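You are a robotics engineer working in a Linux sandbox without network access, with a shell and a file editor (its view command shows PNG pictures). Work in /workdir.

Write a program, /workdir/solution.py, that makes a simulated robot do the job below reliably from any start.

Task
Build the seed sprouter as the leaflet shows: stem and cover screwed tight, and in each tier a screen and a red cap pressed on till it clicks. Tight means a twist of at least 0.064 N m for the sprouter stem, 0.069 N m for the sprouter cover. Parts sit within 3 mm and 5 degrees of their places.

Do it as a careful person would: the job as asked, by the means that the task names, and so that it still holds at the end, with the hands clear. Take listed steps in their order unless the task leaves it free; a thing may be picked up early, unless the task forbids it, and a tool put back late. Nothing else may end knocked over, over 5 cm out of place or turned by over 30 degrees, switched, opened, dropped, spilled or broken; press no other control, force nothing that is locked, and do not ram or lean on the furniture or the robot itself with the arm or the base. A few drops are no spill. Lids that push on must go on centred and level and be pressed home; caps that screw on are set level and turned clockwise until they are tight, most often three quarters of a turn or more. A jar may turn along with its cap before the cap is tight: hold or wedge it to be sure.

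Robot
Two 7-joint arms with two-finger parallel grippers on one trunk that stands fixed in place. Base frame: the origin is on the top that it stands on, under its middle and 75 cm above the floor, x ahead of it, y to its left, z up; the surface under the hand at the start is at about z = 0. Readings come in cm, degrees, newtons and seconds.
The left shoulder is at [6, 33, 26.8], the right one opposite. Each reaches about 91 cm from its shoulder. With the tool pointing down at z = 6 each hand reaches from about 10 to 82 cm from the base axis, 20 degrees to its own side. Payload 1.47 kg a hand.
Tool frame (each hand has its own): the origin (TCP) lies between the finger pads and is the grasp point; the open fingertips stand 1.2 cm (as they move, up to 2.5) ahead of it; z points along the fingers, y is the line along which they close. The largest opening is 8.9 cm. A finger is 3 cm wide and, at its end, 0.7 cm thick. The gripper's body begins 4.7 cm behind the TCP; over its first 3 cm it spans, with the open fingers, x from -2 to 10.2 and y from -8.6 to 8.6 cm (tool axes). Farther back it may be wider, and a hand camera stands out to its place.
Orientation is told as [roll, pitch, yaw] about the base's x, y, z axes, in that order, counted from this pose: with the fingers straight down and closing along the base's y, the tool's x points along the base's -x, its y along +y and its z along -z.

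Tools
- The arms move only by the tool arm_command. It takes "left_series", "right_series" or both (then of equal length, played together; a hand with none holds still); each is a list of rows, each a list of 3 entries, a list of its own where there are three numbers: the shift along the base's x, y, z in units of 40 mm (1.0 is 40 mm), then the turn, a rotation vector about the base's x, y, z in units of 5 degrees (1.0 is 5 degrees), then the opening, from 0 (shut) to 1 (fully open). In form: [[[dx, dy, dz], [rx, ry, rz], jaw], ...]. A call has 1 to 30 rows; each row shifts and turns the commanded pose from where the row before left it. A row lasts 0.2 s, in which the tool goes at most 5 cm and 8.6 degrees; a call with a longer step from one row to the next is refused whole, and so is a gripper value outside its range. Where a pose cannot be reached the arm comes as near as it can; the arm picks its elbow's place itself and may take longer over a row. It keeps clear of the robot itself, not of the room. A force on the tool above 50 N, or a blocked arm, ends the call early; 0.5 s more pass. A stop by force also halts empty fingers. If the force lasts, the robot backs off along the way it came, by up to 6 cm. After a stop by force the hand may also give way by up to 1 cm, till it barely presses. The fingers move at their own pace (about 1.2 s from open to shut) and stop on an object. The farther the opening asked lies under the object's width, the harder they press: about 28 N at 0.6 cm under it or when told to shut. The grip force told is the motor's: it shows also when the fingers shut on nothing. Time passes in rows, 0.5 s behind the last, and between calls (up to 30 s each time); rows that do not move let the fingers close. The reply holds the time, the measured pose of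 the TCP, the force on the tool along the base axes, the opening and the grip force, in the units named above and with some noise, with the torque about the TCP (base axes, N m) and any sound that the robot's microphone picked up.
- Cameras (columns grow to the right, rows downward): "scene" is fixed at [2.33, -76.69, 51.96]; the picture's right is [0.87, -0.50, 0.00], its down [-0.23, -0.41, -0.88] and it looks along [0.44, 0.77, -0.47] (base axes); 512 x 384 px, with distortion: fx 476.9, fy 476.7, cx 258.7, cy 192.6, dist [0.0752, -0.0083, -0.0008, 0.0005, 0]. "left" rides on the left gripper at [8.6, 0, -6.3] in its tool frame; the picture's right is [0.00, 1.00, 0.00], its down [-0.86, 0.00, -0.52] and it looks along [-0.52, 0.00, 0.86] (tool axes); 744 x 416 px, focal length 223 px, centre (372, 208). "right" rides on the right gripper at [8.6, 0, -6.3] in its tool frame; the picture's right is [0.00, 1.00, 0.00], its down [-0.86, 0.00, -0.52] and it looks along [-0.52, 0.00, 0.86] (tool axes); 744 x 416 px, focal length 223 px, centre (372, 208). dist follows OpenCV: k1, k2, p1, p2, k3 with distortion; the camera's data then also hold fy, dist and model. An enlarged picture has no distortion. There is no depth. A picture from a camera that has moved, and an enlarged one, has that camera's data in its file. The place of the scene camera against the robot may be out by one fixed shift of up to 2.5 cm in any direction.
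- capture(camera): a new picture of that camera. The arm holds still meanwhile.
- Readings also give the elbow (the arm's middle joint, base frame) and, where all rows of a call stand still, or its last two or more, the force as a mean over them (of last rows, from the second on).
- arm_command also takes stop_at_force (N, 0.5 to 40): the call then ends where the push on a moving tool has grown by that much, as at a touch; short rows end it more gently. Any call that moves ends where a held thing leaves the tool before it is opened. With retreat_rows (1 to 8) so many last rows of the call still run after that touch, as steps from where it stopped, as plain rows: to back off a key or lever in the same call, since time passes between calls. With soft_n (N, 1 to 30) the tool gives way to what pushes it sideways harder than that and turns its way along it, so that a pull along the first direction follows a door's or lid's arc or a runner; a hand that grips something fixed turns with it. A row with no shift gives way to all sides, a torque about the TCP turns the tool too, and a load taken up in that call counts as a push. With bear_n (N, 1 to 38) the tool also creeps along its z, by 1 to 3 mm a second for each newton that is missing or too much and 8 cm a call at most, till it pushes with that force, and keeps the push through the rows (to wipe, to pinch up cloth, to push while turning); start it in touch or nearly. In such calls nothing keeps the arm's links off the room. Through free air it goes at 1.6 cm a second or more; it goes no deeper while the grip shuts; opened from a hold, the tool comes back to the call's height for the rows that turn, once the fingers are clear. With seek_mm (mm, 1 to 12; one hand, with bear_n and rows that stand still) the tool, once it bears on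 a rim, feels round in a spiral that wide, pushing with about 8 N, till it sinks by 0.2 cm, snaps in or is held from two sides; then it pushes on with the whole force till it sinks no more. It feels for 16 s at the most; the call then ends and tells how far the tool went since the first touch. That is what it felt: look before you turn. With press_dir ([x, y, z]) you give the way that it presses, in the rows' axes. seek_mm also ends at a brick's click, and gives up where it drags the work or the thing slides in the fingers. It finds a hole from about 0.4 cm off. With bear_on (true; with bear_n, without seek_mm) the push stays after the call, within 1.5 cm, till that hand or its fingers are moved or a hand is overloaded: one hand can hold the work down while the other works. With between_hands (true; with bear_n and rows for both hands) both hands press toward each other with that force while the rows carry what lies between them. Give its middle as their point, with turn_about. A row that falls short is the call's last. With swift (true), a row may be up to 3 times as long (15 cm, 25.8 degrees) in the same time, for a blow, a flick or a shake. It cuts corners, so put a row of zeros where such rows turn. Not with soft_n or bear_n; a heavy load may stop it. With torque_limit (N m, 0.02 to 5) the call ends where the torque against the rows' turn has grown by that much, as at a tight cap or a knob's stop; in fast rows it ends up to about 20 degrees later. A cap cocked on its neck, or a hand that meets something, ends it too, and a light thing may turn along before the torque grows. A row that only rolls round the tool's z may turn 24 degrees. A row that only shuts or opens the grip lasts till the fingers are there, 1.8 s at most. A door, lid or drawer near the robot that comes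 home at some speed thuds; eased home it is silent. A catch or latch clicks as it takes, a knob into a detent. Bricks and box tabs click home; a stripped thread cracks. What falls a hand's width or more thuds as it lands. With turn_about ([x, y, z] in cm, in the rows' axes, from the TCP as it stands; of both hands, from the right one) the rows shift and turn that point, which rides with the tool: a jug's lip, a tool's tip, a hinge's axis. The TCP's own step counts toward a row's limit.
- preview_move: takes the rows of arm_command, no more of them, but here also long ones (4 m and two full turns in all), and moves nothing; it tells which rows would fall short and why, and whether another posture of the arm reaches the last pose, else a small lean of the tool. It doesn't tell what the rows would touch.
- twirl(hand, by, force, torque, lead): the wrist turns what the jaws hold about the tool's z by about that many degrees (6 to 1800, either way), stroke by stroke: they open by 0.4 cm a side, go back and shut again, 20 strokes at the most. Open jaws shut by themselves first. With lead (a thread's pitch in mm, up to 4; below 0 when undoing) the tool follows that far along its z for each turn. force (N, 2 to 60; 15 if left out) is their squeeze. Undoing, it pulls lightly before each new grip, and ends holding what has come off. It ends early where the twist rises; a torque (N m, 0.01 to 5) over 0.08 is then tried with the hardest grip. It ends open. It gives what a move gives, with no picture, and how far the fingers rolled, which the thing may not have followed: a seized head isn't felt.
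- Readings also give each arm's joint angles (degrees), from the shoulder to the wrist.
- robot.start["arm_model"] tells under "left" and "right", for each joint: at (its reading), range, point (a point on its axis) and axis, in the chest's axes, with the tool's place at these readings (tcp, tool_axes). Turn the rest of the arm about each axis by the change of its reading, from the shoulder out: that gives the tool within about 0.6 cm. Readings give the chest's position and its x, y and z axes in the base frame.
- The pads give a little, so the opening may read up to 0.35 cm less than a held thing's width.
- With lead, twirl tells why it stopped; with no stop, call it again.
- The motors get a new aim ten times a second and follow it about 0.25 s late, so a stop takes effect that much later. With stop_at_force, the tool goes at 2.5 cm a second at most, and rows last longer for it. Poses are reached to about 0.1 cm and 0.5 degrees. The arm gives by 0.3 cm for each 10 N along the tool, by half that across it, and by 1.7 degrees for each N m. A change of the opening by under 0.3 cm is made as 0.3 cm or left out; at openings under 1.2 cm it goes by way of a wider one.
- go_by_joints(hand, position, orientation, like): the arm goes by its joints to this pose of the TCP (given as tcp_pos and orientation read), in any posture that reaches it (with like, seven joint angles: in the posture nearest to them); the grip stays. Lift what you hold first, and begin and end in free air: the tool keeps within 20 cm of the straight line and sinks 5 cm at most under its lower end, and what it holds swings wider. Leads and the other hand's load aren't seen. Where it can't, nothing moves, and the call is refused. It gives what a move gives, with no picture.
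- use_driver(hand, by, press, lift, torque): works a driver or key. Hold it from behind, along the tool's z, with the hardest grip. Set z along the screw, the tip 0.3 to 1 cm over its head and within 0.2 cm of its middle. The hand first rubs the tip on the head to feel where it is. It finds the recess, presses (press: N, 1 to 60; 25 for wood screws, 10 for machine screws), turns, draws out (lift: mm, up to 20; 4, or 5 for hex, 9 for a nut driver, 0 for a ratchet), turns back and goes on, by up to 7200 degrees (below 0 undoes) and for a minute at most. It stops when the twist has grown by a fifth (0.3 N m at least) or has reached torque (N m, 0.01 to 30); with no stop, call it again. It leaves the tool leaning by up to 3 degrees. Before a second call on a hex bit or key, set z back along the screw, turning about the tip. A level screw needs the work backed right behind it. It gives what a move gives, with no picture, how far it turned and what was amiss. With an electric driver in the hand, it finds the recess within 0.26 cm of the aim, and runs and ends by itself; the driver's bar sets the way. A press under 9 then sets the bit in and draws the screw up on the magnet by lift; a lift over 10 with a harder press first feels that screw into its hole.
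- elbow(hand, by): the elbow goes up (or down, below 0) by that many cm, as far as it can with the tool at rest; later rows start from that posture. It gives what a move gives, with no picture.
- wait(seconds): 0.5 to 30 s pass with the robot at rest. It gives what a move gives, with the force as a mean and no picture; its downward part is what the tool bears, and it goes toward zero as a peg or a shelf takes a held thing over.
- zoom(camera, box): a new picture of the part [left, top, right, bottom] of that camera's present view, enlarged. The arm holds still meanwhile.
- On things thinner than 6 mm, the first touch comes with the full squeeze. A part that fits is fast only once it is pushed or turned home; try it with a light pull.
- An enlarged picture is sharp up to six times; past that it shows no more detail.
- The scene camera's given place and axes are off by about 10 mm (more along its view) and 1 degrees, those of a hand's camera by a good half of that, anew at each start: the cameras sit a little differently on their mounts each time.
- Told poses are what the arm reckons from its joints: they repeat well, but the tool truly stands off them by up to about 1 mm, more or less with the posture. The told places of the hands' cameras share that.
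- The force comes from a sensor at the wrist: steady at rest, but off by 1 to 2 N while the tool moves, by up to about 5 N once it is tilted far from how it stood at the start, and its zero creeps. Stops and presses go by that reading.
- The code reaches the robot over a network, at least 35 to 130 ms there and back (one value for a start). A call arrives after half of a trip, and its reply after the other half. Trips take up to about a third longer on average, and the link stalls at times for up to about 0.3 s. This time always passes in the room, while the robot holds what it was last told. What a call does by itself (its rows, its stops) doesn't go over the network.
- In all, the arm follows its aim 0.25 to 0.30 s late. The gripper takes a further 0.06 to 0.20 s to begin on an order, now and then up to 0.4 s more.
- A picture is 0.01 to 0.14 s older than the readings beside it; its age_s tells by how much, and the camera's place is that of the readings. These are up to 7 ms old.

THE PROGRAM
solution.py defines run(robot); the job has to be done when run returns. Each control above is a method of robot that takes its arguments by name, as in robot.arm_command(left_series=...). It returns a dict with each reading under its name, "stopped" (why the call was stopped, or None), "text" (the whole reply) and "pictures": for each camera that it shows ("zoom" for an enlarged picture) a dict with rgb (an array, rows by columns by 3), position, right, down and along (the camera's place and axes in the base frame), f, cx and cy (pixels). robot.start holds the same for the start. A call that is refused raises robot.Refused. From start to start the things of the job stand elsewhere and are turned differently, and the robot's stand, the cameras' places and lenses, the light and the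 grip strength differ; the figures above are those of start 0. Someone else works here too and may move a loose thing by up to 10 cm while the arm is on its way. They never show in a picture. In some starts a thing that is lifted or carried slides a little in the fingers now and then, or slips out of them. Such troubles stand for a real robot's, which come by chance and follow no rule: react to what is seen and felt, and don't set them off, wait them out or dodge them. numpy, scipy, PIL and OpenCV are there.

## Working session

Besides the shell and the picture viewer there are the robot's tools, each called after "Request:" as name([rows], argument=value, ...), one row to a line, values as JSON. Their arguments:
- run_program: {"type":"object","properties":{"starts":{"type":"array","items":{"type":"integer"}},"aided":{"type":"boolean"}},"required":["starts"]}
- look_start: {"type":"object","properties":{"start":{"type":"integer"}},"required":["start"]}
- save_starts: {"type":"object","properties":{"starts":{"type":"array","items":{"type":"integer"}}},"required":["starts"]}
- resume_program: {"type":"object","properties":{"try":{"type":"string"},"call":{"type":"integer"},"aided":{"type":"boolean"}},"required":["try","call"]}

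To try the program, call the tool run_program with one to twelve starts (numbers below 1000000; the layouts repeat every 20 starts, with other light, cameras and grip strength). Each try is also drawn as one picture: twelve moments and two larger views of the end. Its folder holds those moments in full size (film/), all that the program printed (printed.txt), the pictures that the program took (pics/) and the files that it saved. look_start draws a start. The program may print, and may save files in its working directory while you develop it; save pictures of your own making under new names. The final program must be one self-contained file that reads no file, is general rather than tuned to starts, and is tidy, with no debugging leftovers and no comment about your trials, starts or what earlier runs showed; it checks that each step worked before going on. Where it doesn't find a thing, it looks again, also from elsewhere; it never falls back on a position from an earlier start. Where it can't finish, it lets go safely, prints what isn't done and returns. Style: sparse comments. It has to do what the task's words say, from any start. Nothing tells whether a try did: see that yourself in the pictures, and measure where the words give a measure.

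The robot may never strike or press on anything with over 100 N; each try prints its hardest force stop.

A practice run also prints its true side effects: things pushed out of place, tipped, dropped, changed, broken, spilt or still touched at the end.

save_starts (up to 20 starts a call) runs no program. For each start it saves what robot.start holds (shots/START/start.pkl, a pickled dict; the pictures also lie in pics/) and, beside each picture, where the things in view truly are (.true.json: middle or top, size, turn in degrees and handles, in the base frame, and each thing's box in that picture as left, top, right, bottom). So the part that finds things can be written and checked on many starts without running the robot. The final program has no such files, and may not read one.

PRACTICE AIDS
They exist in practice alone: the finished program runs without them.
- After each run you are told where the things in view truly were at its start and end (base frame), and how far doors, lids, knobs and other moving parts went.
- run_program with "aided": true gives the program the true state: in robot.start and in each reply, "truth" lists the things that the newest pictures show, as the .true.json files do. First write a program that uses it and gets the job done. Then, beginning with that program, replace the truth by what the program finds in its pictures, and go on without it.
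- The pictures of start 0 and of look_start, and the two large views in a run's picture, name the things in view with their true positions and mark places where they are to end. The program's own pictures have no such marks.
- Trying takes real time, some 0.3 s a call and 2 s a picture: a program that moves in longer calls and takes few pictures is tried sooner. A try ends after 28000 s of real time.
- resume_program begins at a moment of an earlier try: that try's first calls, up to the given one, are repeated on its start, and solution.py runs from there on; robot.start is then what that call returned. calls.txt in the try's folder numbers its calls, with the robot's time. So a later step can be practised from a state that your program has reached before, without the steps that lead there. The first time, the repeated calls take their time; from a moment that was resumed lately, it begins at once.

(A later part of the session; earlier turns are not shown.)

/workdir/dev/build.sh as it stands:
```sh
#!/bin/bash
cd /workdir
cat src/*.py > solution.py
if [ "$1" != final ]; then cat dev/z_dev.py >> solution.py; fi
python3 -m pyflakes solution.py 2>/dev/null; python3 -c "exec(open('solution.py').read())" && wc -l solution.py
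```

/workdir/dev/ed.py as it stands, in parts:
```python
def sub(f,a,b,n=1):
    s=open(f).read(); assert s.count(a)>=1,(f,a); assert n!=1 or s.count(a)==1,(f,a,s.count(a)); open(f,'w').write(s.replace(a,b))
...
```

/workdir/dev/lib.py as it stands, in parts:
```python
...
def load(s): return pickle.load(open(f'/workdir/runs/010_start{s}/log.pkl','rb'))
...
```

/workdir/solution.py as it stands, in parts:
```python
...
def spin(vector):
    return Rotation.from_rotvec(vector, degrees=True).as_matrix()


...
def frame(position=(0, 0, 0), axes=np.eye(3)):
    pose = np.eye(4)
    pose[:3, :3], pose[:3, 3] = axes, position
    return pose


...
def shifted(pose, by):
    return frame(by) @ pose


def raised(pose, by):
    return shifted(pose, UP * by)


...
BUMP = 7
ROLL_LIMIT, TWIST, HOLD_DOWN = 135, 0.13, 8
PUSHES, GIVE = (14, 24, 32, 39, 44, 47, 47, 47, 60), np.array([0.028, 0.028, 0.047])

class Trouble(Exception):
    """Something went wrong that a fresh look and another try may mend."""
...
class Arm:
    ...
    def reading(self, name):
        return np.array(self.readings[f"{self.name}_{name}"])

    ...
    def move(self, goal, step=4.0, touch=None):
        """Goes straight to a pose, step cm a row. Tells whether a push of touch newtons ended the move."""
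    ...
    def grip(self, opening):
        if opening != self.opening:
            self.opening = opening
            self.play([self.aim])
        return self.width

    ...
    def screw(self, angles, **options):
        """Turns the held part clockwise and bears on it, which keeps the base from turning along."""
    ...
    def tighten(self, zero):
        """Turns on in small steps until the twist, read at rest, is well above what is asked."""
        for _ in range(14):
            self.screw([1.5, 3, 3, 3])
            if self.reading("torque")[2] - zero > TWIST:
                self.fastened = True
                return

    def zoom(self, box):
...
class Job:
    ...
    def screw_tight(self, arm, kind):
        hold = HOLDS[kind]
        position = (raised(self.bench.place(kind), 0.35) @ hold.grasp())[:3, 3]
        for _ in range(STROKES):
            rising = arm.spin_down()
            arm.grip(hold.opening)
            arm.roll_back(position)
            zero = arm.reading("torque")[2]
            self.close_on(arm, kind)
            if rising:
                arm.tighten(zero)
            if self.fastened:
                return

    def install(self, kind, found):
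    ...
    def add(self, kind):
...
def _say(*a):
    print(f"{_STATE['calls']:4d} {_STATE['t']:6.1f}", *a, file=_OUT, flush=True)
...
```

```bash
cd /workdir; ls runs | tail -5; cat dev/sc.py; for r in $(ls -d runs/026*); do echo $r; done; python3 dev/sc.py 026_27 cover 30 2>&1 | tail -40
```

```text
024_start29
025_start29
026_start27
026_start31
026_start38
import sys,re
L=open(f'runs/{sys.argv[1]}/dev.txt').read().split('\n')
kind=sys.argv[2]; n=int(sys.argv[3]); on=False; k=0
for l in L:
    if f'== add {kind}' in l: on=True
    elif '== add' in l: on=False
    if on and ('bear_n' in l or 'YAWS' in l or 'on_stack' in l and 'FIT' in l or 'TROUBLE' in l):
        l=re.sub(r' +',' ',l).replace("'bear_n': 8",'').replace("'torque_limit': ",'').replace('arm_c','').replace('[ ','[').replace(' ]',']')
        l=re.sub(r'stopped in row (\d+).*the torque grew.*',r'TQ\1',l)
        print(l[:200]); k+=1
        if k>=n: break
runs/026_start27
runs/026_start31
runs/026_start38
Traceback (most recent call last):
  File "/workdir/dev/sc.py", line 2, in <module>
    L=open(f'runs/{sys.argv[1]}/dev.txt').read().split('\n')
      ~~~~^^^^^^^^^^^^^^^^^^^^^^^^^^^^^^^
FileNotFoundError: [Errno 2] No such file or directory: 'runs/026_27/dev.txt'
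```

```bash
cd /workdir; for r in 27 31 38; do for k in stem cover; do echo == $r $k; python3 dev/sc.py 026_start$r $k 60 | sed -E 's/.* (\{.*\}) \[([^]]*)\] \[([^]]*)\] F \[([^]]*)\] w ([0-9.]+) T \[([^]]*)\](.*)/\1 yaw[\3] T[\6]\7/' | cut -c1-120 | tail -14; done; done
```

```text
== 27 stem
{, 0.045} yaw[0.1 0. 125.6] T[-0.09 0.16 0.01]
{, 0.045} yaw[0.1 -0.1 125.6] T[-0.07 0.11 0.]
{, 0.045} yaw[-0.2 0.1 125.2] T[-0.12 0.07 0.01]
{, 0.045} yaw[0. 0. -59.3] T[-0.04 0. -0.02] >> TQ9
{} yaw[0.1 0. 0.8] T[-0.13 0.14 0.05]
{} yaw[0.1 0. -2.4] T[-0.08 0.14 0.06]
{} yaw[0.1 -0.1 -5.3] T[-0.08 0.13 0.07]
{} yaw[0.1 -0.1 -8.3] T[-0.08 0.1 0.09]
{} yaw[0.1 -0.1 -11.2] T[-0.09 0.15 0.1]
{} yaw[0.2 -0.1 -14.3] T[-0.1 0.12 0.1]
{} yaw[0.2 -0.1 -17.2] T[-0.09 0.13 0.1]
{} yaw[0.2 -0.3 -19.7] T[-0.08 0.07 0.2]
 93 207.5 YAWS after [('tier', -90.0, 2.4), ('tier', 112.0, 2.4), ('tier', -4.0, 2.2), ('stem', -131.0, 9.0), ('base', -
 100 216.6 FIT 17 on_stack stem v [23] m 0.69 d [0.01 0.01 0.09] turn 0.1 err [0.01 0. 0.1] true [35.1, 0.0, 9.0] yaw -1
== 27 cover
{, 0.045} yaw[0. 0. 28.7] T[0.14 0.02 0.03]
{, 0.045} yaw[0. -0.1 28.7] T[0.15 0.06 0.01]
{, 0.045} yaw[-0.3 0. 28.5] T[0.18 0.06 0.01]
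{, 0.045} yaw[-0.4 0. 28.4] T[0.16 0.02 0.01]
{, 0.045} yaw[-0.2 0. 28.2] T[0.14 0.05 0.02]
{, 0.045} yaw[-0.2 0.1 28.6] T[0.21 0.1 0.01]
{, 0.045} yaw[-0.2 0.1 28.3] T[0.11 0.07 0.]
{, 0.045} yaw[-0.2 0.1 28.5] T[0.16 0.08 0.01]
{, 0.045} yaw[0.1 0.1 -146.4] T[0.02 -0.13 -0.08] >> TQ9
{} yaw[-0.4 0. -96.1] T[0.14 0.09 0.12]
{} yaw[-0.3 -0.1 -98.9] T[0.13 0.06 0.12]
{} yaw[-0.2 -0.2 -101.1] T[0.12 0.04 0.57]
 518 1137.9 YAWS after [('tier', -88.0, 5.4), ('tier', -88.0, 11.4), ('tier', -89.0, 8.4), ('cover', -50.0, 14.5), ('bas
 524 1148.2 FIT 81 on_stack cover v [96] m 0.84 d [0.09 -0.11 0.08] turn 0.2 err [0.06 0.01 -0.02] true [35.2, -0.2, 14.
== 31 stem
{, 0.045} yaw[0. 0.3 125.8] T[-0.02 0.06 0.02]
{, 0.045} yaw[0.1 0.1 125.6] T[-0.07 0.03 0.]
{, 0.045} yaw[-0.1 -0.1 125.7] T[-0.09 0.11 0.01]
{, 0.045} yaw[-0.1 0.2 125.6] T[-0.1 0.09 0.02]
{, 0.045} yaw[0.1 0.2 -61.4] T[0.05 -0.01 -0.03] >> TQ10
{} yaw[0.1 0.2 0.9] T[-0.02 0.12 0.06]
{} yaw[0.1 0.2 -2.3] T[0.02 0.11 0.08]
{} yaw[0. 0.2 -5.2] T[-0.05 0.11 0.08]
{} yaw[0.1 0.1 -8.1] T[-0.05 0.14 0.11]
{} yaw[0.1 0.1 -11.1] T[-0.07 0.12 0.11]
{} yaw[0.1 0.1 -14.1] T[-0.04 0.12 0.11]
{} yaw[0.1 0. -16.9] T[-0.08 0.08 0.18]
 92 210.9 YAWS after [('tier', -90.0, 2.4), ('tier', 37.0, 2.4), ('tier', -98.0, 2.4), ('stem', -132.0, 9.0), ('base', -
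 99 220.2 FIT 17 on_stack stem v [23] m 0.79 d [0. 0.01 0.04] turn 0.1 err [0.02 -0.03 0.06] true [35.1, 0.1, 9.0] yaw -
== 31 cover
{, 0.045} yaw[0.1 0.1 28.5] T[0.06 0.07 -0.01]
{, 0.045} yaw[0.1 -0.1 28.5] T[0.13 0.06 0.]
{, 0.045} yaw[-0.1 0. 28.5] T[0.04 -0.13 0.01]
{, 0.045} yaw[-0.1 0. 28.4] T[0.11 0.07 0.01]
{, 0.045} yaw[-0.1 -0.2 28.4] T[0.09 0.01 0.01]
{, 0.045} yaw[-0.2 0.1 28.2] T[0.09 0.03 0.]
{, 0.045} yaw[-0.1 0.1 28.4] T[0.13 0.06 -0.01]
{, 0.045} yaw[-0.1 0. 28.1] T[0.09 0.03 -0.01]
{, 0.045} yaw[0.3 0. -141.8] T[-0.03 -0.11 -0.09] >> TQ9
{} yaw[-0.3 0. -96.3] T[0.14 0.09 0.11]
{} yaw[-0.3 0. -99.2] T[0.12 0.09 0.11]
{} yaw[-0.2 0. -101.2] T[0.07 0.09 0.55]
 514 1163.8 YAWS after [('tier', -90.0, 5.4), ('tier', -88.0, 8.4), ('tier', -91.0, 11.4), ('cover', -143.0, 14.5), ('ba
 520 1174.4 FIT 81 on_stack cover v [100] m 0.87 d [0.1 -0.16 0.09] turn 0.1 err [0.04 -0.01 0.03] true [35.2, -0.1, 14.
== 38 stem
{} yaw[0. -0.3 -135.8] T[0.1 0.15 0.01]
{, 0.045} yaw[0. 0. -3.8] T[0.11 0.1 0.02]
{, 0.045} yaw[-0.1 0.1 27.8] T[0.12 0.08 0.]
{, 0.045} yaw[-0.2 0. 28.2] T[0.07 0.07 0.01]
{, 0.045} yaw[-0.2 0. 27.7] T[0.09 0.11 0.01]
{, 0.045} yaw[0.2 0.1 -151.9] T[-0.01 0.02 -0.02] >> TQ10
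{} yaw[0.2 0.1 -96.7] T[0.07 0.12 0.06]
{} yaw[0.2 0.1 -99.4] T[0.1 0.14 0.08]
{} yaw[0.2 0. -102.4] T[0.1 0.13 0.11]
{} yaw[0.2 0. -105.2] T[0.11 0.16 0.12]
{} yaw[0.2 0. -108.5] T[0.11 0.16 0.11]
{} yaw[0.2 -0.1 -111.5] T[0.09 0.17 0.18]
 104 212.0 YAWS after [('tier', -90.0, 2.4), ('tier', 141.0, 2.4), ('tier', -105.0, 2.4), ('stem', -49.0, 9.0), ('base',
 111 222.5 FIT 17 on_stack stem v [23] m 0.80 d [0. -0.02 0.07] turn 0.1 err [0.09 0.09 0.07] true [35.1, -0.1, 9.0] yaw
== 38 cover
{} yaw[-0.1 -0.1 -129.2] T[0.13 0.18 0.01]
{} yaw[-0.1 -0.1 -132.2] T[0.16 0.19 -0.01]
{} yaw[0. -0.1 -135.1] T[0.12 0.19 0.01]
{, 0.045} yaw[0. 0.1 -3.4] T[0.13 0.18 0.01]
{, 0.045} yaw[0. 0.2 28.8] T[0.12 0.13 0.02]
{, 0.045} yaw[-0.1 0.1 28.6] T[0.13 0.13 0.02]
{, 0.045} yaw[-0.1 0.1 28.6] T[0.15 0.14 0.03]
{, 0.045} yaw[0. 0.2 28.7] T[0.14 0.16 0.02]
{, 0.045} yaw[-0.3 0.2 102.1] T[0.03 -0.04 -0.06] >> TQ22
{} yaw[0.3 0. -96.1] T[0.07 0.08 0.13]
{} yaw[0.3 0. -98.9] T[0.09 0.13 0.11]
{} yaw[0.5 0.2 -101.6] T[0.04 0.17 0.45]
 545 1168.5 YAWS after [('tier', -89.0, 5.4), ('tier', -88.0, 11.4), ('tier', -91.0, 8.4), ('cover', 18.0, 14.5), ('base
 551 1178.7 FIT 81 on_stack cover v [96] m 0.85 d [0.14 -0.04 0.01] turn 0.2 err [0.08 0.08 -0.07] true [35.3, -0.2, 14.
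```

```bash
cd /workdir; cat dev/ed.py; cp -r src dev/src_026
python3 - <<'E'
exec(open('dev/ed.py').read())
sub(D, '''        """Turns on in small steps until the twist, read at rest, is well above what is asked."""
        for _ in range(14):
            self.screw([1.5, 3, 3, 3])
            if self.reading("torque")[2] - zero > TWIST:
                self.fastened = True
                return
''', '''        """Turns on in small steps. Tells whether the twist, read at rest, has got well above what is asked."""
        firm = 0
        for count in range(24):
            step = 1.2 if firm else 3
            self.screw([step / 2] + [step] * 3)
            twist = self.reading("torque")[2] - zero
            firm += twist > FIRM_TWIST
            if twist > FULL_TWIST or firm > 9:
                return True
            if count > 2 and twist < 0.03:
                break
        return False
''')
sub(D, 'ROLL_LIMIT, TWIST, HOLD_DOWN = 135, 0.13, 8\n', 'ROLL_LIMIT, HOLD_DOWN = 135, 8\nFIRM_TWIST, FULL_TWIST = 0.09, 0.135\n')
sub(F, '''            if rising:
                arm.tighten(zero)
            if self.fastened:
                return
''', '''            arm.fastened = rising and arm.tighten(zero)
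            if arm.fastened:
                return
''')
E
cat > dev/z_inject.py <<'E'


# ---- fault injection ----
_pick = Job.pick
_done = set()
def _ipick(self, arm, kind, pose, grasp):
    _pick(self, arm, kind, pose, grasp)
    key = (kind, self.bench.level)
    if key in INJECT and key not in _done:
        _done.add(key)
        up, tilt = INJECT[key]
        _say('INJECT', key, up, tilt)
        arm.move(raised(arm.aim, up), 1.5)
        if tilt:
            arm.move(frame(arm.aim[:3, 3], spin(arm.aim[:3, 1] * tilt) @ arm.aim[:3, :3]))
        arm.grip(arm.width + 1.5)
        arm.move(raised(arm.aim, 6), 2)
        arm.grip(0)
        raise Trouble("injected slip")
Job.pick = _ipick
_add = Job.add
def _iadd(self, kind):
    if len(self.bench.stack) >= STOP_AFTER:
        raise Trouble("test ends")
    _add(self, kind)
Job.add = _iadd
E
dev/build.sh; cat dev/z_inject.py >> solution.py; echo "INJECT = {('stem',0): (-1, 25)}; STOP_AFTER = 1" >> solution.py; python3 -c "exec(open('solution.py').read())"
```

```text
def sub(f,a,b,n=1):
    s=open(f).read(); assert s.count(a)>=1,(f,a); assert n!=1 or s.count(a)==1,(f,a,s.count(a)); open(f,'w').write(s.replace(a,b))
def span(f,a,b,new):
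    s=open(f).read(); i=s.index(a); j=s.index(b,i) if b else len(s); open(f,'w').write(s[:i]+new+s[j:])
A,B,C,D,Eb,F=('/workdir/src/'+x for x in('a_geom.py','b_vision.py','c_find.py','d_arm.py','e_bench.py','f_job.py'))
1547 solution.py
```

Request:
run_program(starts=[41,42,45,50], aided=true)

```text
start 41: the program ran to its end; ended at 357 s after 163 calls; force stops 0; side effects: none; picture: runs/027_start41/film.png
truly, at the start (base frame, cm): sprouter tier middle [49.6, 11.3, 2.4], turned 109.0 degrees; seed screen middle [49.9, -15.4, 2.0], turned -172.0 degrees; sprouter tier middle [54.5, 26.4, 2.4], turned -99.0 degrees; seed screen middle [47.5, -28.5, 2.0], turned -90.0 degrees; sprouter tier middle [28.0, 29.9, 2.4], turned 124.0 degrees; seed screen middle [33.2, -18.5, 2.0], turned -135.0 degrees; sprouter stem middle [49.5, 0.0, 6.0], turned -90.0 degrees; siphon cap middle [22.2, -23.7, 0.8], turned 96.0 degrees; siphon cap middle [20.9, -2.8, 0.8], turned -172.0 degrees; siphon cap middle [57.7, -28.8, 0.8], turned 44.0 degrees; sprouter cover middle [32.5, 15.5, 2.5], turned -90.0 degrees; sprouter leaflet middle [67.5, -4.0, 13.3], turned -90.0 degrees; sprouter base middle [35.0, 0.0, 3.0], turned -90.0 degrees; sprouter work board middle [40.0, 0.0, 1.1], turned -90.0 degrees; orange t-shirt middle [73.6, 29.3, 3.2], its own corners (two of the hem, then the upper outer ends) [[75.0, 21.1, 0.2], [73.2, 27.9, 0.2], [83.9, 33.9, 0.1], [66.1, 23.6, 0.1]], the middle of its top edge [76.1, 37.0, 0.6], 19% lying open
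truly, at the end (base frame, cm): sprouter tier middle [49.6, 11.3, 2.4], turned 109.0 degrees; seed screen middle [49.9, -15.4, 2.0], turned -172.0 degrees; sprouter tier middle [54.5, 26.4, 2.4], turned -99.0 degrees; seed screen middle [47.5, -28.5, 2.0], turned -90.0 degrees; sprouter tier middle [28.0, 29.9, 2.4], turned 124.0 degrees; seed screen middle [33.2, -18.5, 2.0], turned -135.0 degrees; sprouter stem middle [35.1, -0.1, 9.0], turned -9.0 degrees; siphon cap middle [22.2, -23.7, 0.8], turned 96.0 degrees; siphon cap middle [20.9, -2.8, 0.8], turned -172.0 degrees; siphon cap middle [57.7, -28.8, 0.8], turned 44.0 degrees; sprouter cover middle [32.5, 15.5, 2.5], turned -90.0 degrees
Looking again: injected slip.
Stopped: test ends. Not fitted: tier, screen, cap, tier, screen, cap, tier, screen, cap, cover.
calls 163 pics 35 cpu 33 t 357.3

start 42: the program ran to its end; ended at 352 s after 163 calls; force stops 0; side effects: none; picture: runs/027_start42/film.png
truly, at the start (base frame, cm): sprouter tier middle [41.5, 15.5, 2.4], turned -139.0 degrees; seed screen middle [45.6, -16.0, 2.0], turned -108.0 degrees; sprouter tier middle [47.0, 32.3, 2.4], turned 93.0 degrees; seed screen middle [47.5, -28.5, 2.0], turned -90.0 degrees; sprouter tier middle [33.0, 30.0, 2.4], turned -90.0 degrees; seed screen middle [25.3, -17.4, 2.0], turned 52.0 degrees; sprouter stem middle [49.5, 0.0, 6.0], turned -90.0 degrees; siphon cap middle [23.2, -29.9, 0.8], turned 164.0 degrees; siphon cap middle [23.6, 1.7, 0.8], turned 50.0 degrees; siphon cap middle [50.8, -6.8, 1.7], turned -153.0 degrees; sprouter cover middle [22.1, 15.6, 2.2], turned -88.0 degrees; sprouter base middle [35.0, 0.0, 3.0], turned -90.0 degrees; sprouter work board middle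 [40.0, 0.0, 1.1], turned -90.0 degrees; sprouter leaflet middle [67.5, -4.0, 13.3], turned -90.0 degrees
truly, at the end (base frame, cm): sprouter tier middle [41.5, 15.5, 2.4], turned -139.0 degrees; seed screen middle [45.6, -16.0, 2.0], turned -108.0 degrees; sprouter tier middle [47.0, 32.3, 2.4], turned 93.0 degrees; seed screen middle [47.5, -28.5, 2.0], turned -90.0 degrees; sprouter tier middle [33.0, 30.0, 2.4], turned -90.0 degrees; seed screen middle [25.3, -17.4, 2.0], turned 52.0 degrees; sprouter stem middle [35.2, -0.2, 9.0], turned 82.0 degrees; siphon cap middle [23.2, -29.9, 0.8], turned 164.0 degrees; siphon cap middle [23.6, 1.7, 0.8], turned 50.0 degrees; siphon cap middle [50.7, -6.9, 1.7], turned -166.0 degrees; sprouter cover middle [22.1, 15.6, 2.2], turned -88.0 degrees
Looking again: injected slip.
Stopped: test ends. Not fitted: tier, screen, cap, tier, screen, cap, tier, screen, cap, cover.
calls 163 pics 35 cpu 30 t 352.0

start 45: the program ran to its end; ended at 333 s after 154 calls; force stops 0; side effects: none; picture: runs/027_start45/film.png
truly, at the start (base frame, cm): sprouter tier middle [47.5, 15.5, 2.4], turned -90.0 degrees; seed screen middle [47.5, -15.0, 2.0], turned -90.0 degrees; sprouter tier middle [49.4, 33.4, 2.4], turned 155.0 degrees; seed screen middle [48.8, -30.2, 2.0], turned 14.0 degrees; sprouter tier middle [31.3, 24.6, 2.4], turned 138.0 degrees; seed screen middle [30.4, -30.8, 2.0], turned -132.0 degrees; sprouter stem middle [49.5, 0.0, 6.0], turned -90.0 degrees; siphon cap middle [27.1, -15.3, 1.7], turned -118.0 degrees; siphon cap middle [21.2, -9.8, 0.8], turned -122.0 degrees; siphon cap middle [48.3, -3.4, 1.7], turned 137.0 degrees; sprouter cover middle [19.9, 5.1, 2.0], turned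 75.0 degrees; sprouter base middle [35.0, 0.0, 3.0], turned -90.0 degrees; sprouter work board middle [40.0, 0.0, 1.1], turned -90.0 degrees; sprouter leaflet middle [67.5, -4.0, 13.3], turned -90.0 degrees; orange t-shirt middle [73.6, 29.3, 3.2], its own corners (two of the hem, then the upper outer ends) [[75.0, 21.1, 0.2], [73.2, 27.9, 0.2], [83.9, 33.9, 0.1], [66.1, 23.6, 0.1]], the middle of its top edge [76.1, 37.0, 0.6], 19% lying open
truly, at the end (base frame, cm): sprouter tier middle [47.5, 15.5, 2.4], turned -90.0 degrees; seed screen middle [47.5, -15.0, 2.0], turned -90.0 degrees; sprouter tier middle [49.4, 33.4, 2.4], turned 155.0 degrees; seed screen middle [48.8, -30.2, 2.0], turned 14.0 degrees; sprouter tier middle [31.3, 24.6, 2.4], turned 138.0 degrees; seed screen middle [30.4, -30.8, 2.0], turned -132.0 degrees; sprouter stem middle [35.1, 0.1, 9.0], turned 43.0 degrees; siphon cap middle [27.1, -15.3, 1.7], turned -120.0 degrees; siphon cap middle [21.2, -9.8, 0.8], turned -122.0 degrees; siphon cap middle [48.3, -3.3, 1.7], turned 135.0 degrees; sprouter cover middle [19.9, 5.1, 2.0], turned 76.0 degrees
Looking again: injected slip.
Stopped: test ends. Not fitted: tier, screen, cap, tier, screen, cap, tier, screen, cap, cover.
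calls 154 pics 35 cpu 37 t 332.7

start 50: the program ran to its end; ended at 357 s after 170 calls; force stops 0; side effects: none; picture: runs/027_start50/film.png
truly, at the start (base frame, cm): sprouter tier middle [47.4, 18.0, 2.4], turned -65.0 degrees; seed screen middle [47.5, -15.0, 2.0], turned -90.0 degrees; sprouter tier middle [54.1, 34.6, 2.4], turned 9.0 degrees; seed screen middle [47.5, -28.5, 2.0], turned -90.0 degrees; sprouter tier middle [33.0, 30.0, 2.4], turned -90.0 degrees; seed screen middle [31.1, -29.7, 2.0], turned -5.0 degrees; sprouter stem middle [49.5, 0.0, 6.0], turned -90.0 degrees; siphon cap middle [25.1, -21.8, 1.7], turned 141.0 degrees; siphon cap middle [25.2, -0.9, 1.7], turned 136.0 degrees; siphon cap middle [36.2, -12.5, 1.7], turned -174.0 degrees; sprouter cover middle [32.5, 15.5, 2.5], turned -90.0 degrees; sprouter leaflet middle [68.2, -4.4, 13.3], turned -88.0 degrees; sprouter base middle [35.0, 0.0, 3.0], turned -90.0 degrees; sprouter work board middle [40.0, 0.0, 1.1], turned -90.0 degrees
truly, at the end (base frame, cm): sprouter tier middle [47.4, 18.0, 2.4], turned -65.0 degrees; seed screen middle [47.5, -15.0, 2.0], turned -90.0 degrees; sprouter tier middle [54.1, 34.6, 2.4], turned 9.0 degrees; seed screen middle [47.5, -28.5, 2.0], turned -90.0 degrees; sprouter tier middle [33.0, 30.0, 2.4], turned -90.0 degrees; seed screen middle [31.1, -29.7, 2.0], turned -5.0 degrees; sprouter stem middle [35.0, -0.1, 9.0], turned 27.0 degrees; siphon cap middle [20.7, -23.1, 0.8], turned 5.0 degrees; siphon cap middle [22.1, -1.6, 0.8], turned 9.0 degrees; siphon cap middle [36.1, -12.4, 1.7], turned 115.0 degrees; sprouter cover middle [32.5, 15.5, 2.5], turned -90.0 degrees
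Looking again: injected slip.
Stopped: test ends. Not fitted: tier, screen, cap, tier, screen, cap, tier, screen, cap, cover.
calls 170 pics 35 cpu 30 t 356.5
```

```bash
cd /workdir; for r in 41 42 45 50; do echo == $r; grep -E "INJECT|== |TROUBLE|find_parts" runs/027_start$r/dev.txt | cut -c1-260 | head -16;  python3 dev/sc.py 027_start$r stem 60 | sed -E 's/.* (\{.*\}) \[([^]]*)\] \[([^]]*)\] F \[([^]]*)\] w ([0-9.]+) T \[([^]]*)\](.*)/\1 yaw[\3] T[\6]\7/' | cut -c1-100 | tail -12 | head -10; done
```

```text
== 41
  35   63.9 == take_stock
  35   63.9   -> find_parts (array([34.97, -0.08,  0.89]), {'stem': [[49.5, -0.0]], 'tier': [[49.6, 11.2], [54.5, 26.3], [28.0, 29.9]], 'screen': [[33.2, -18.6], [49.9, -15.5], [47.5, -28.6]], 'cap': [[57.7, -28.9], [22.2, -23.9], [20.9, -2.8]], 'cover': [[32.
  35   63.9 == add stem
  38   79.5 == pick right stem
  46   96.1 INJECT ('stem', 0) -1 25
  51  103.3 == clear_hands
  63  121.8 == take_stock
  63  121.8   -> find_parts (array([34.97, -0.07,  0.91]), {'stem': [[46.4, -4.2]], 'tier': [[49.6, 11.2], [54.5, 26.3], [28.0, 29.9]], 'screen': [[33.2, -18.6], [49.9, -15.5], [47.6, -28.6]], 'cap': [[22.3, -23.9], [57.7, -28.9], [20.9, -2.8]], 'cover': [[32.
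  65  137.3 == pick right stem
  73  155.5 == hand_over right
  88  196.7 == insert left
  99  218.9 == screw_tight left stem
 146  325.3 == on_stack stem left
 151  332.2 == leave
 151  332.2 == clear_hands
 162  348.4 == take_stock
{} yaw[0.2 -0.2 -108.6] T[0.04 0.13 0.09]
{} yaw[0.2 -0.2 -111.5] T[0.08 0.04 0.1]
{} yaw[0.2 -0.2 -112.9] T[0.08 0.04 0.1]
{} yaw[0.1 0. -114.] T[0.03 -0.05 0.1]
{} yaw[0.1 0. -115.3] T[0.09 0.07 0.11]
{} yaw[0.2 -0.1 -116.2] T[0.08 0.06 0.1]
{} yaw[0.2 -0.1 -117.6] T[0.06 0.06 0.11]
{} yaw[0.2 -0.1 -118.9] T[0.06 0.08 0.11]
{} yaw[0.2 -0.1 -120.] T[0.12 0.1 0.11]
{} yaw[0.3 -0.2 -120.8] T[0.02 0.06 0.15]
== 42
  35   59.5 == take_stock
  35   59.5   -> find_parts (array([35.01, -0.04,  0.91]), {'stem': [[49.5, -0.0]], 'tier': [[47.0, 32.2], [41.4, 15.4], [33.0, 30.0]], 'screen': [[25.2, -17.5], [45.5, -16.1], [47.4, -28.6]], 'cap': [[50.8, -6.9], [23.5, 1.6], [23.2, -30.0]], 'cover': [[22.1,
  35   59.5 == add stem
  38   72.6 == pick right stem
  46   88.8 INJECT ('stem', 0) -1 25
  51   95.5 == clear_hands
  63  113.9 == take_stock
  63  113.9   -> find_parts (array([34.95, -0.03,  0.89]), {'stem': [[46.6, -3.1], [39.7, -4.7]], 'tier': [[47.0, 32.2], [41.4, 15.4], [32.9, 29.9]], 'screen': [[25.3, -17.5], [45.5, -16.0], [47.4, -28.5]], 'cap': [[50.6, -6.8], [23.5, 1.6], [23.1, -29.9]], 'c
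  65  129.8 == pick right stem
  73  147.2 == hand_over right
  88  184.1 == insert left
 100  220.1 == screw_tight left stem
 146  319.5 == on_stack stem left
 151  326.3 == leave
 151  326.3 == clear_hands
 162  343.9 == take_stock
{} yaw[0.4 -0.1 -105.3] T[0.15 0.14 0.09]
{} yaw[0.3 -0.1 -106.4] T[0.05 0. 0.1]
{} yaw[0.3 -0.2 -107.4] T[-0.01 -0.07 0.09]
{} yaw[0.2 -0.2 -108.9] T[0.07 -0.04 0.1]
{} yaw[0.2 -0.2 -110.] T[0.05 0. 0.1]
{} yaw[0.3 -0.2 -111.] T[0.07 0. 0.1]
{} yaw[0.3 -0.3 -112.5] T[0.09 -0.03 0.1]
{} yaw[0.3 -0.3 -113.5] T[0.08 -0.01 0.11]
{} yaw[0.3 -0.3 -114.6] T[0.1 -0.02 0.1]
{} yaw[0.3 -0.1 -115.8] T[-0.1 0.12 0.1]
== 45
  35   55.1 == take_stock
  35   55.1   -> find_parts (array([34.98,  0.06,  0.94]), {'stem': [[49.4, 0.1]], 'tier': [[31.3, 24.7], [47.5, 15.6], [49.4, 33.5]], 'screen': [[30.4, -30.7], [47.4, -14.9], [48.7, -30.1]], 'cap': [[48.3, -3.2], [27.1, -15.2], [21.2, -9.7]], 'cover': [[19.9,
  35   55.1 == add stem
  37   67.0 == pick left stem
  45   83.4 INJECT ('stem', 0) -1 25
  50   90.3 == clear_hands
  61  106.0 == take_stock
  61  106.0   -> find_parts (array([34.97,  0.06,  0.98]), {'stem': [[46.7, 2.5], [58.2, 12.8], [53.0, -12.6]], 'tier': [[31.3, 24.7], [47.4, 15.6], [49.3, 33.5]], 'screen': [[47.4, -14.9], [30.4, -30.7], [48.8, -30.1]], 'cap': [[48.2, -3.1], [27.1, -15.3], [2
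  64  125.7 == pick left stem
  72  143.4 == hand_over left
  87  180.9 == insert right
  97  201.0 == screw_tight right stem
 137  299.6 == on_stack stem right
 142  305.3 == leave
 142  305.3 == clear_hands
 153  322.8 == take_stock
{} yaw[0.2 0.1 -8.4] T[-0.04 0.12 0.01]
{, 0.045} yaw[0.2 0.1 -113.7] T[0.02 0. -0.07] >> TQ15
{} yaw[0. -0.1 1.] T[-0.03 0.1 0.07]
{} yaw[0. -0.2 -2.1] T[-0.04 0.13 0.08]
{} yaw[0. -0.2 -4.9] T[-0.09 0.11 0.08]
{} yaw[0. -0.1 -8.1] T[-0.04 0.09 0.1]
{} yaw[0. -0.2 -9.2] T[-0.01 0.11 0.09]
{} yaw[0.1 -0.2 -10.5] T[-0.04 0.09 0.09]
{} yaw[0. -0.2 -11.6] T[-0.02 0.1 0.09]
{} yaw[0. -0.1 -12.8] T[0.03 0.03 0.13]
== 50
  35   61.0 == take_stock
  35   61.0   -> find_parts (array([34.9 , -0.02,  0.96]), {'stem': [[49.4, -0.0]], 'tier': [[47.3, 18.0], [32.9, 30.0], [54.0, 34.6]], 'screen': [[47.4, -28.6], [47.4, -15.0], [31.0, -29.7]], 'cap': [[36.1, -12.4], [24.7, -22.1], [24.8, -0.7]], 'cover': [[32.
  35   61.0 == add stem
  37   71.2 == pick left stem
  45   87.5 INJECT ('stem', 0) -1 25
  50   94.4 == clear_hands
  61  109.3 == take_stock
  61  109.3   -> find_parts (array([34.91, -0.02,  0.95]), {'stem': [[46.4, -3.5], [40.8, 0.8]], 'tier': [[47.3, 18.0], [32.8, 30.0], [53.9, 34.6]], 'screen': [[47.4, -15.0], [31.0, -29.7], [47.4, -28.5]], 'cap': [[20.5, -23.1], [36.1, -12.3], [22.0, -1.6]], '
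  63  124.6 == pick right stem
  71  141.9 == hand_over right
  86  180.9 == insert left
  96  203.5 == screw_tight left stem
 153  322.6 == on_stack stem left
 158  329.6 == leave
 158  329.6 == clear_hands
 169  348.4 == take_stock
{} yaw[0.2 0. -99.5] T[0.06 0.07 0.09]
{} yaw[0.2 0. -102.4] T[0.12 0.09 0.1]
{} yaw[0.2 0. -103.8] T[0.08 0.12 0.11]
{} yaw[0.2 0. -104.8] T[0.08 0.1 0.11]
{} yaw[0.2 0. -106.2] T[0.06 0.08 0.11]
{} yaw[0.2 -0.1 -107.5] T[0.07 0.1 0.11]
{} yaw[0.2 -0.1 -108.4] T[0.09 0.06 0.11]
{} yaw[0.2 -0.1 -109.6] T[0.07 0.08 0.12]
{} yaw[0.2 -0.1 -111.] T[0.07 0.06 0.12]
{} yaw[0.2 -0.1 -112.2] T[0.05 0.09 0.15]
```

View /workdir/runs/027_start50/film.png

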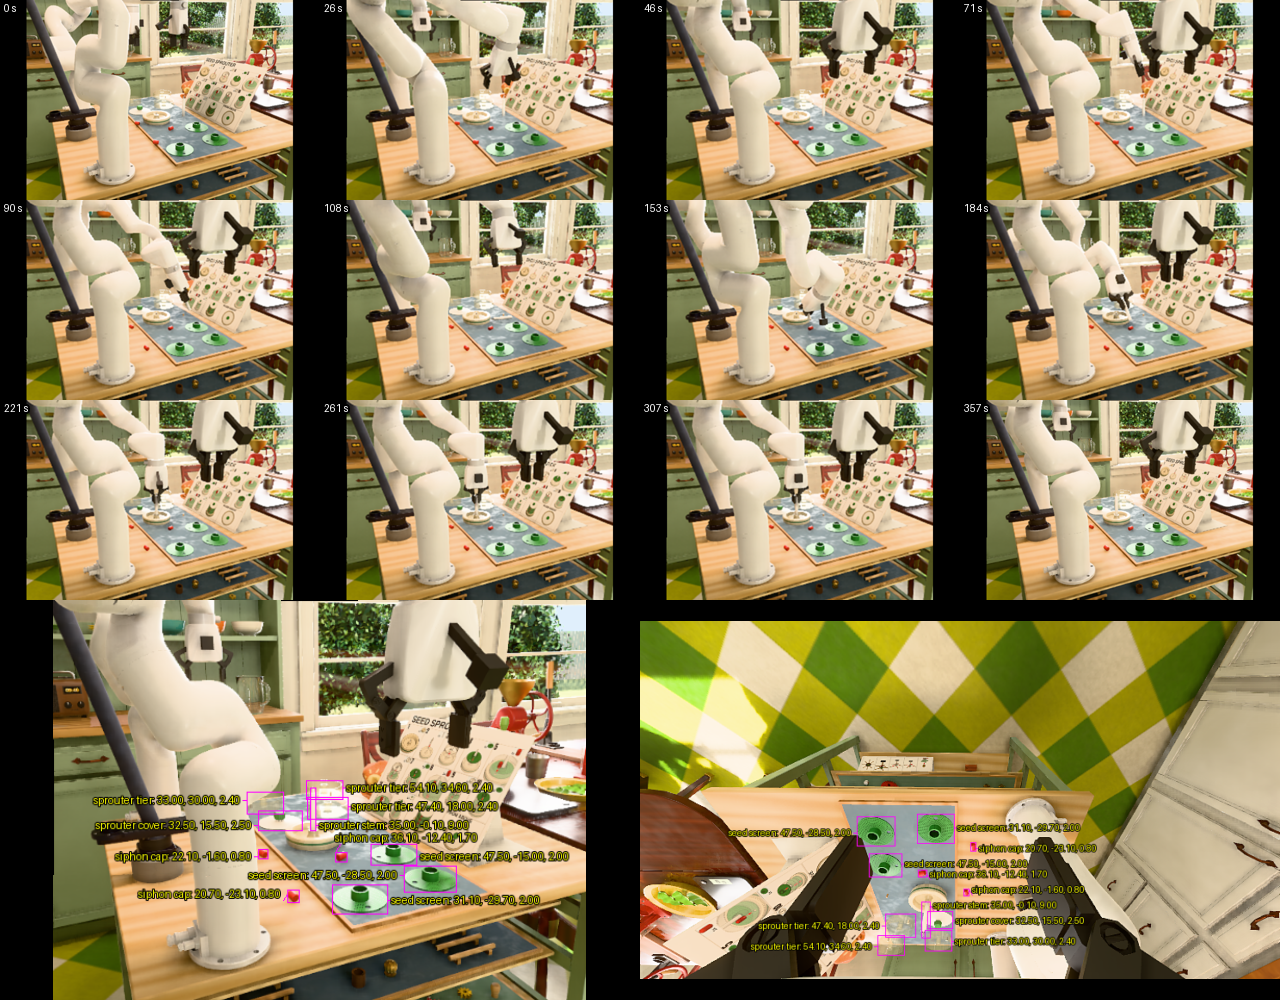

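```bash
cd /workdir; grep -h -B3 -E "TROUBLE" runs/0[12]*/dev.txt | grep -iE -B3 "TROUBLE.*(left the|slip|leav|no longer|lost)" | cut -c1-230 | head -60; grep -h "Looking again" runs/02[0-6]*/printed.txt | sed -E 's/[0-9]+/N/g' | sort | uniq -c | sort -rn | head -20
```

```text
 232  583.1   l arm_c 10 {'stop_at_force': 7} [ 30.7  -28.45   4.36] [  0.1  23.9 109.7] F [-0.3 -0.4  0.1] w 4.35
 233  584.5   l arm_c 1  [ 30.7  -28.44   4.35] [  0.1  23.9 109.7] F [-0.5 -0.4  0.2] w 3.09
 234  585.8   l arm_c 5  [ 30.71 -28.49   7.34] [  0.1  23.9 109.7] F [-0.2 -0.5  0. ] w 0.0 >> stopped in row 5 (left hand): the held thing left the tool; the commanded pose is now the measured one
 234  585.8 TROUBLE pick stopped in row 5 (left hand): the held thing left the tool; the commanded pose is now the measured one
--
 276  644.6   r arm_c 12 {'stop_at_force': 7} [50.32 -5.34  3.6 ] [  0.    0.1 -76.1] F [ 0.2 -0.2  0.7] w 2.67 >> stops so far: 1, the hardest at 54 N
 277  645.8   r arm_c 1  [50.33 -5.32  3.69] [  0.    0.1 -76.1] F [0.3 0.  0.7] w 1.55 >> stops so far: 1, the hardest at 54 N
 278  647.5   r arm_c 5  [50.37 -5.31  6.68] [  0.1   0.1 -76.1] F [ 0.3 -0.2  0.5] w 0.0 >> stops so far: 1, the hardest at 54 N | stopped in row 5 (right hand): the held thing left the tool; the commanded pose is now the measure
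 278  647.5 TROUBLE pick stopped in row 5 (right hand): the held thing left the tool; the commanded pose is now the measured one
--
 268  572.5   l arm_c 5  [31.34 32.9   7.37] [  0.   23.9 125.4] F [-1.3  1.1 -0.7] w 2.33
 268  572.5 == insert left
 269  574.1   l arm_c 8  [31.35 32.92 17.92] [  0.   24.1 125.6] F [-1.1  0.8 -0.3] w 0.0 >> stopped in row 5 (left hand): the held thing left the tool; the commanded pose is now the measured one
 269  574.1 TROUBLE insert stopped in row 5 (left hand): the held thing left the tool; the commanded pose is now the measured one
      2 Looking again: the cap is not where it was expected.
      1 Looking again: the tier is not where it was expected.
      1 Looking again: the base is not where it was expected.
      1 Looking again: stopped in row N (left hand): the held thing left the tool; the commanded pose is now the measured one.
```

```bash
cd /workdir; python3 - <<'E'
exec(open('dev/ed.py').read())
sub(D, 'for count in range(24):', 'for count in range(30):')
sub(D, 'firm > 9:', 'firm > 13:')
E
cat >> dev/z_inject.py <<'E'
_inh = Job.in_hand
def _iinh(self, arm):
    key = ('over', arm.load[0], self.bench.level)
    if key in INJECT and key not in _done:
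        _done.add(key)
        _say('INJECT', key)
        arm.move(shifted(arm.aim, INJECT[key]), 1.5)
        arm.grip(arm.width + 1.5)
        arm.move(raised(arm.aim, 5), 2)
        arm.grip(0)
        raise Trouble("injected slip")
    return _inh(self, arm)
Job.in_hand = _iinh
E
dev/build.sh; cat dev/z_inject.py >> solution.py; echo "INJECT = {('tier',0): (8, 0), ('screen',0): (8, 0), ('cap',0): (8, 0), ('over','tier',1): (0,0.1,0), ('over','screen',1): (0.1,0.2,0), ('over','cap',1): (0.5,0.5,1), ('cap',2): (14, 0), ('cover',3): (8, 0)}; STOP_AFTER = 99" >> solution.py; python3 -c "exec(open('solution.py').read())"
```

```text
1547 solution.py
```

Request:
run_program(starts=[43,48,52], aided=true)

```text
start 43: the program ran to its end; ended at 1305 s after 656 calls; force stops 0; side effects: none; picture: runs/028_start43/film.png
truly, at the start (base frame, cm): sprouter tier middle [49.0, 8.7, 2.4], turned 98.0 degrees; seed screen middle [49.6, -10.4, 2.0], turned 71.0 degrees; sprouter tier middle [47.7, 32.3, 2.4], turned -170.0 degrees; seed screen middle [49.5, -28.9, 2.0], turned -131.0 degrees; sprouter tier middle [23.7, 32.6, 2.2], turned -87.0 degrees; seed screen middle [33.0, -28.5, 2.0], turned -90.0 degrees; sprouter stem middle [49.5, 0.0, 6.0], turned -90.0 degrees; siphon cap middle [30.3, -18.9, 1.7], turned 124.0 degrees; siphon cap middle [21.9, -11.7, 0.8], turned -49.0 degrees; siphon cap middle [39.6, -9.4, 1.7], turned 134.0 degrees; sprouter cover middle [32.5, 15.5, 2.5], turned -90.0 degrees; sprouter work board middle [40.0, 0.0, 1.1], turned -90.0 degrees; sprouter base middle [35.0, 0.0, 3.0], turned -90.0 degrees; sprouter leaflet middle [67.5, -4.0, 13.3], turned -90.0 degrees; orange t-shirt middle [73.6, 29.3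, 3.2], its own corners (two of the hem, then the upper outer ends) [[75.0, 21.1, 0.2], [73.2, 27.9, 0.2], [83.9, 33.9, 0.1], [66.1, 23.6, 0.1]], the middle of its top edge [76.1, 37.0, 0.6], 19% lying open
truly, at the end (base frame, cm): sprouter tier middle [35.2, 0.1, 5.4], turned -88.0 degrees; seed screen middle [35.2, 0.0, 5.3], turned -89.0 degrees; sprouter tier middle [47.7, 32.3, 2.4], turned -170.0 degrees; seed screen middle [49.5, -28.9, 2.0], turned -131.0 degrees; sprouter tier middle [50.4, 10.0, 2.4], turned -45.0 degrees; seed screen middle [50.3, 10.0, 2.3], turned -42.0 degrees; sprouter stem middle [35.1, 0.1, 9.0], turned -131.0 degrees; siphon cap middle [30.2, -18.8, 1.7], turned 125.0 degrees; siphon cap middle [46.1, 9.5, 2.3], turned 4.0 degrees; siphon cap middle [31.6, -0.1, 5.5], turned 116.0 degrees; sprouter cover middle [32.5, 15.5, 2.5], turned -90.0 degrees
Looking again: injected slip.
Looking again: injected slip.
Looking again: injected slip.
Looking again: injected slip.
Looking again: injected slip.
Looking again: injected slip.
Looking again: the left hand met something on its way.
Looking again: the left hand met something on its way.
Looking again: the left hand met something on its way.
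Looking again: the left hand met something on its way.
Looking again: the left hand met something on its way.
Looking again: the left hand met something on its way.
Stopped: the cap could not be fitted. Not fitted: cap, tier, screen, cap, cover.
calls 656 pics 170 cpu 99 t 1305.0

start 48: the program ran to its end; ended at 1260 s after 618 calls; force stops 0; side effects: none; picture: runs/028_start48/film.png
truly, at the start (base frame, cm): sprouter tier middle [42.5, 15.5, 2.4], turned -90.0 degrees; seed screen middle [39.0, -14.4, 2.0], turned 12.0 degrees; sprouter tier middle [45.0, 33.5, 2.4], turned -4.0 degrees; seed screen middle [40.1, -30.3, 2.0], turned -161.0 degrees; sprouter tier middle [22.5, 32.1, 2.4], turned 109.0 degrees; seed screen middle [21.3, -25.7, 2.0], turned 17.0 degrees; sprouter stem middle [44.5, 0.0, 6.0], turned -90.0 degrees; siphon cap middle [23.8, -15.4, 1.7], turned -113.0 degrees; siphon cap middle [20.7, -5.0, 1.7], turned -134.0 degrees; siphon cap middle [30.5, -26.8, 1.7], turned 90.0 degrees; sprouter cover middle [19.8, 14.1, 2.4], turned -86.0 degrees; sprouter base middle [30.0, 0.0, 3.0], turned -90.0 degrees; sprouter work board middle [35.0, 0.0, 1.1], turned -90.0 degrees; sprouter leaflet middle [62.5, -4.0, 13.3], turned -90.0 degrees
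truly, at the end (base frame, cm): sprouter tier middle [30.2, 0.1, 5.4], turned -90.0 degrees; seed screen middle [30.2, 0.1, 5.3], turned -90.0 degrees; sprouter tier middle [30.2, 0.1, 11.4], turned -90.0 degrees; seed screen middle [40.1, -30.3, 2.0], turned -161.0 degrees; sprouter tier middle [30.1, 0.1, 8.4], turned -91.0 degrees; seed screen middle [30.2, 0.1, 8.3], turned -94.0 degrees; sprouter stem middle [30.1, 0.1, 9.0], turned -127.0 degrees; siphon cap middle [26.6, 0.1, 5.5], turned -9.0 degrees; siphon cap middle [26.5, 0.1, 8.5], turned -157.0 degrees; siphon cap middle [30.5, -26.7, 1.7], turned 90.0 degrees; sprouter cover middle [19.7, 14.1, 2.4], turned -86.0 degrees
Looking again: injected slip.
Looking again: injected slip.
Looking again: injected slip.
Looking again: injected slip.
Looking again: injected slip.
Looking again: injected slip.
Looking again: the screen's spigot or hole does not show.
Looking again: the screen's spigot or hole does not show.
Looking again: the screen's spigot or hole does not show.
Looking again: the screen's spigot or hole does not show.
Looking again: the screen's spigot or hole does not show.
Looking again: the screen's spigot or hole does not show.
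Looking again: the screen's spigot or hole does not show.
Stopped: the screen could not be fitted. Not fitted: screen, cap, cover.
calls 618 pics 149 cpu 85 t 1259.8

start 52: the program ran to its end; ended at 1360 s after 659 calls; force stops 0; side effects: none; picture: runs/028_start52/film.png
truly, at the start (base frame, cm): sprouter tier middle [45.2, 17.4, 2.4], turned 86.0 degrees; seed screen middle [47.5, -15.0, 2.0], turned -90.0 degrees; sprouter tier middle [55.9, 32.5, 2.3], turned 77.0 degrees; seed screen middle [47.5, -28.5, 2.0], turned -90.0 degrees; sprouter tier middle [28.9, 33.1, 2.4], turned -23.0 degrees; seed screen middle [26.7, -16.2, 2.0], turned -83.0 degrees; sprouter stem middle [49.5, 0.0, 6.0], turned -90.0 degrees; siphon cap middle [25.4, -26.1, 1.7], turned 152.0 degrees; siphon cap middle [22.2, -1.2, 0.8], turned 103.0 degrees; siphon cap middle [38.7, -15.2, 1.7], turned 99.0 degrees; sprouter cover middle [22.7, 14.6, 2.2], turned 166.0 degrees; sprouter base middle [35.0, 0.0, 3.0], turned -90.0 degrees; sprouter work board middle [40.0, 0.0, 1.1], turned -90.0 degrees; orange t-shirt middle [73.6, 29.3, 3.2], its own corners (two of the hem, then the upper outer ends) [[75.0, 21.1, 0.2], [73.2, 27.9, 0.2], [83.9, 33.9, 0.1], [66.1, 23.6, 0.1]], the middle of its top edge [76.1, 37.0, 0.6], 19% lying open; sprouter leaflet middle [70.7, -4.2, 13.3], turned -93.0 degrees
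truly, at the end (base frame, cm): sprouter tier middle [35.2, -0.1, 5.4], turned -89.0 degrees; seed screen middle [35.2, -0.2, 8.3], turned -87.0 degrees; sprouter tier middle [35.2, -0.1, 11.4], turned -90.0 degrees; seed screen middle [35.3, -0.1, 11.3], turned -89.0 degrees; sprouter tier middle [35.2, -0.1, 8.4], turned -88.0 degrees; seed screen middle [35.3, -0.1, 5.3], turned -88.0 degrees; sprouter stem middle [35.2, -0.1, 9.0], turned -49.0 degrees; siphon cap middle [31.6, -0.2, 8.5], turned 157.0 degrees; siphon cap middle [18.1, -25.3, 1.1], turned 175.0 degrees; siphon cap middle [31.6, -0.2, 5.5], turned -10.0 degrees; sprouter cover middle [22.7, 14.6, 2.2], turned 165.0 degrees
Looking again: injected slip.
Looking again: injected slip.
Looking again: injected slip.
Looking again: injected slip.
Looking again: injected slip.
Looking again: injected slip.
Looking again: the cap is not where it was expected.
Looking again: the cap is not where it was expected.
Looking again: the cap is not where it was expected.
Looking again: the cap is not where it was expected.
Looking again: the cap is not where it was expected.
Looking again: the cap is not where it was expected.
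Looking again: the cap is not where it was expected.
Stopped: the cap could not be fitted. Not fitted: cap, cover.
calls 659 pics 164 cpu 123 t 1360.2
```

```bash
cd /workdir; grep -E "INJECT|== |TROUBLE|find_parts|FIT|find_mark" runs/028_start43/dev.txt | awk '/INJECT \(.over., .tier/{f=1} f' | cut -c1-250 | head -30
```

```text
 316  672.8 INJECT ('over', 'tier', 1)
 320  677.8 TROUBLE insert injected slip
 320  677.8 == clear_hands
 331  696.0 == take_stock
 331  696.0   -> find_parts (array([35.14,  0.02,  1.13]), {'stem': [], 'tier': [[47.7, 32.2]], 'screen': [[49.5, -28.9], [33.1, -28.5]], 'cap': [[30.2, -18.9], [21.9, -11.7]], 'cover': [[32.5, 15.5]]})
 331  696.0 == on_stack tier
 334  705.9 FIT 46 sight_stack stack v [73] m 0.45 d [ 0.06 -0.08 -0.06] turn 0.5 err [ 0.09 -0.15  0.16] true [35.1, 0.1, 3.0] yaw -90.0 tilt 0
 335  705.9 FIT 47 on_stack tier v [74] m 0.50 d [-0.03  0.01 -0.2 ] turn 0.2 err [ 0.03 -0.01 -0.04] true [35.1, 0.0, 8.4] yaw -94.0 tilt 0
 335  705.9   -> find_mark tier v 74 dir 176.4
 335  705.9 == pick right tier
 340  720.5 FIT 48 pick tier v [75] m 0.46 d [ 0.03 -0.01 -0.02] turn 0.4 err [ 0.06 -0.03 -0.05] true [35.1, 0.0, 8.4] yaw -94.0 tilt 0
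 340  720.5   -> find_mark tier v 75 dir 176.7
 344  727.6 == insert right
 348  732.7 FIT 49 sight_stack stack v [76] m 0.46 d [-0.02  0.03 -0.19] turn 0.0 err [ 0.04 -0.09 -0.03] true [35.1, 0.1, 3.0] yaw -90.0 tilt 0
 350  737.9 FIT 50 in_hand tier v [77] m 0.67 d [ 0.   -0.01 -0.08] turn 0.1 err [ 0.06 -0.07 -0.06] true [35.1, 0.0, 17.1] yaw -90.0 tilt 0
 350  737.9   -> find_mark tier v 77 dir 180.0
 355  750.0 == on_stack tier right
 359  755.6 FIT 51 sight_stack stack v [78] m 0.42 d [0.   0.03 0.02] turn 0.1 err [ 0.04 -0.06 -0.01] true [35.1, 0.1, 3.0] yaw -90.0 tilt 0
 360  755.6 FIT 52 on_stack tier v [79] m 0.47 d [ 0.   -0.   -0.04] turn 0.2 err [ 0.05 -0.07 -0.06] true [35.1, 0.1, 8.4] yaw -91.0 tilt 0
 360  755.6   -> find_mark tier v 79 dir 178.6
 360  755.6 == add screen
 362  758.0 FIT 53 inspect screen v [80] m 0.87 d [-0.01 -0.06 -0.03] turn 0.4 err [ 0.07 -0.02  0.07] true [33.0, -28.5, 2.0] yaw -90.0 tilt 0
 362  758.0   -> find_mark screen v 80 dir 179.8
 362  758.0 == pick right screen
 366  768.5 FIT 54 pick screen v [81] m 0.80 d [-0.02 -0.   -0.08] turn 0.4 err [ 0.04 -0.03 -0.  ] true [33.0, -28.5, 2.0] yaw -90.0 tilt 0
 366  768.5   -> find_mark screen v 81 dir 179.7
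 370  775.1 == insert right
 374  781.2 FIT 55 sight_stack stack v [82] m 0.46 d [ 0.06 -0.05 -0.01] turn 0.3 err [ 0.09 -0.11 -0.02] true [35.1, 0.1, 3.0] yaw -90.0 tilt 0
 374  781.2   -> find_mark tier v 82 dir 178.3
 375  786.3 INJECT ('over', 'screen', 1)
```

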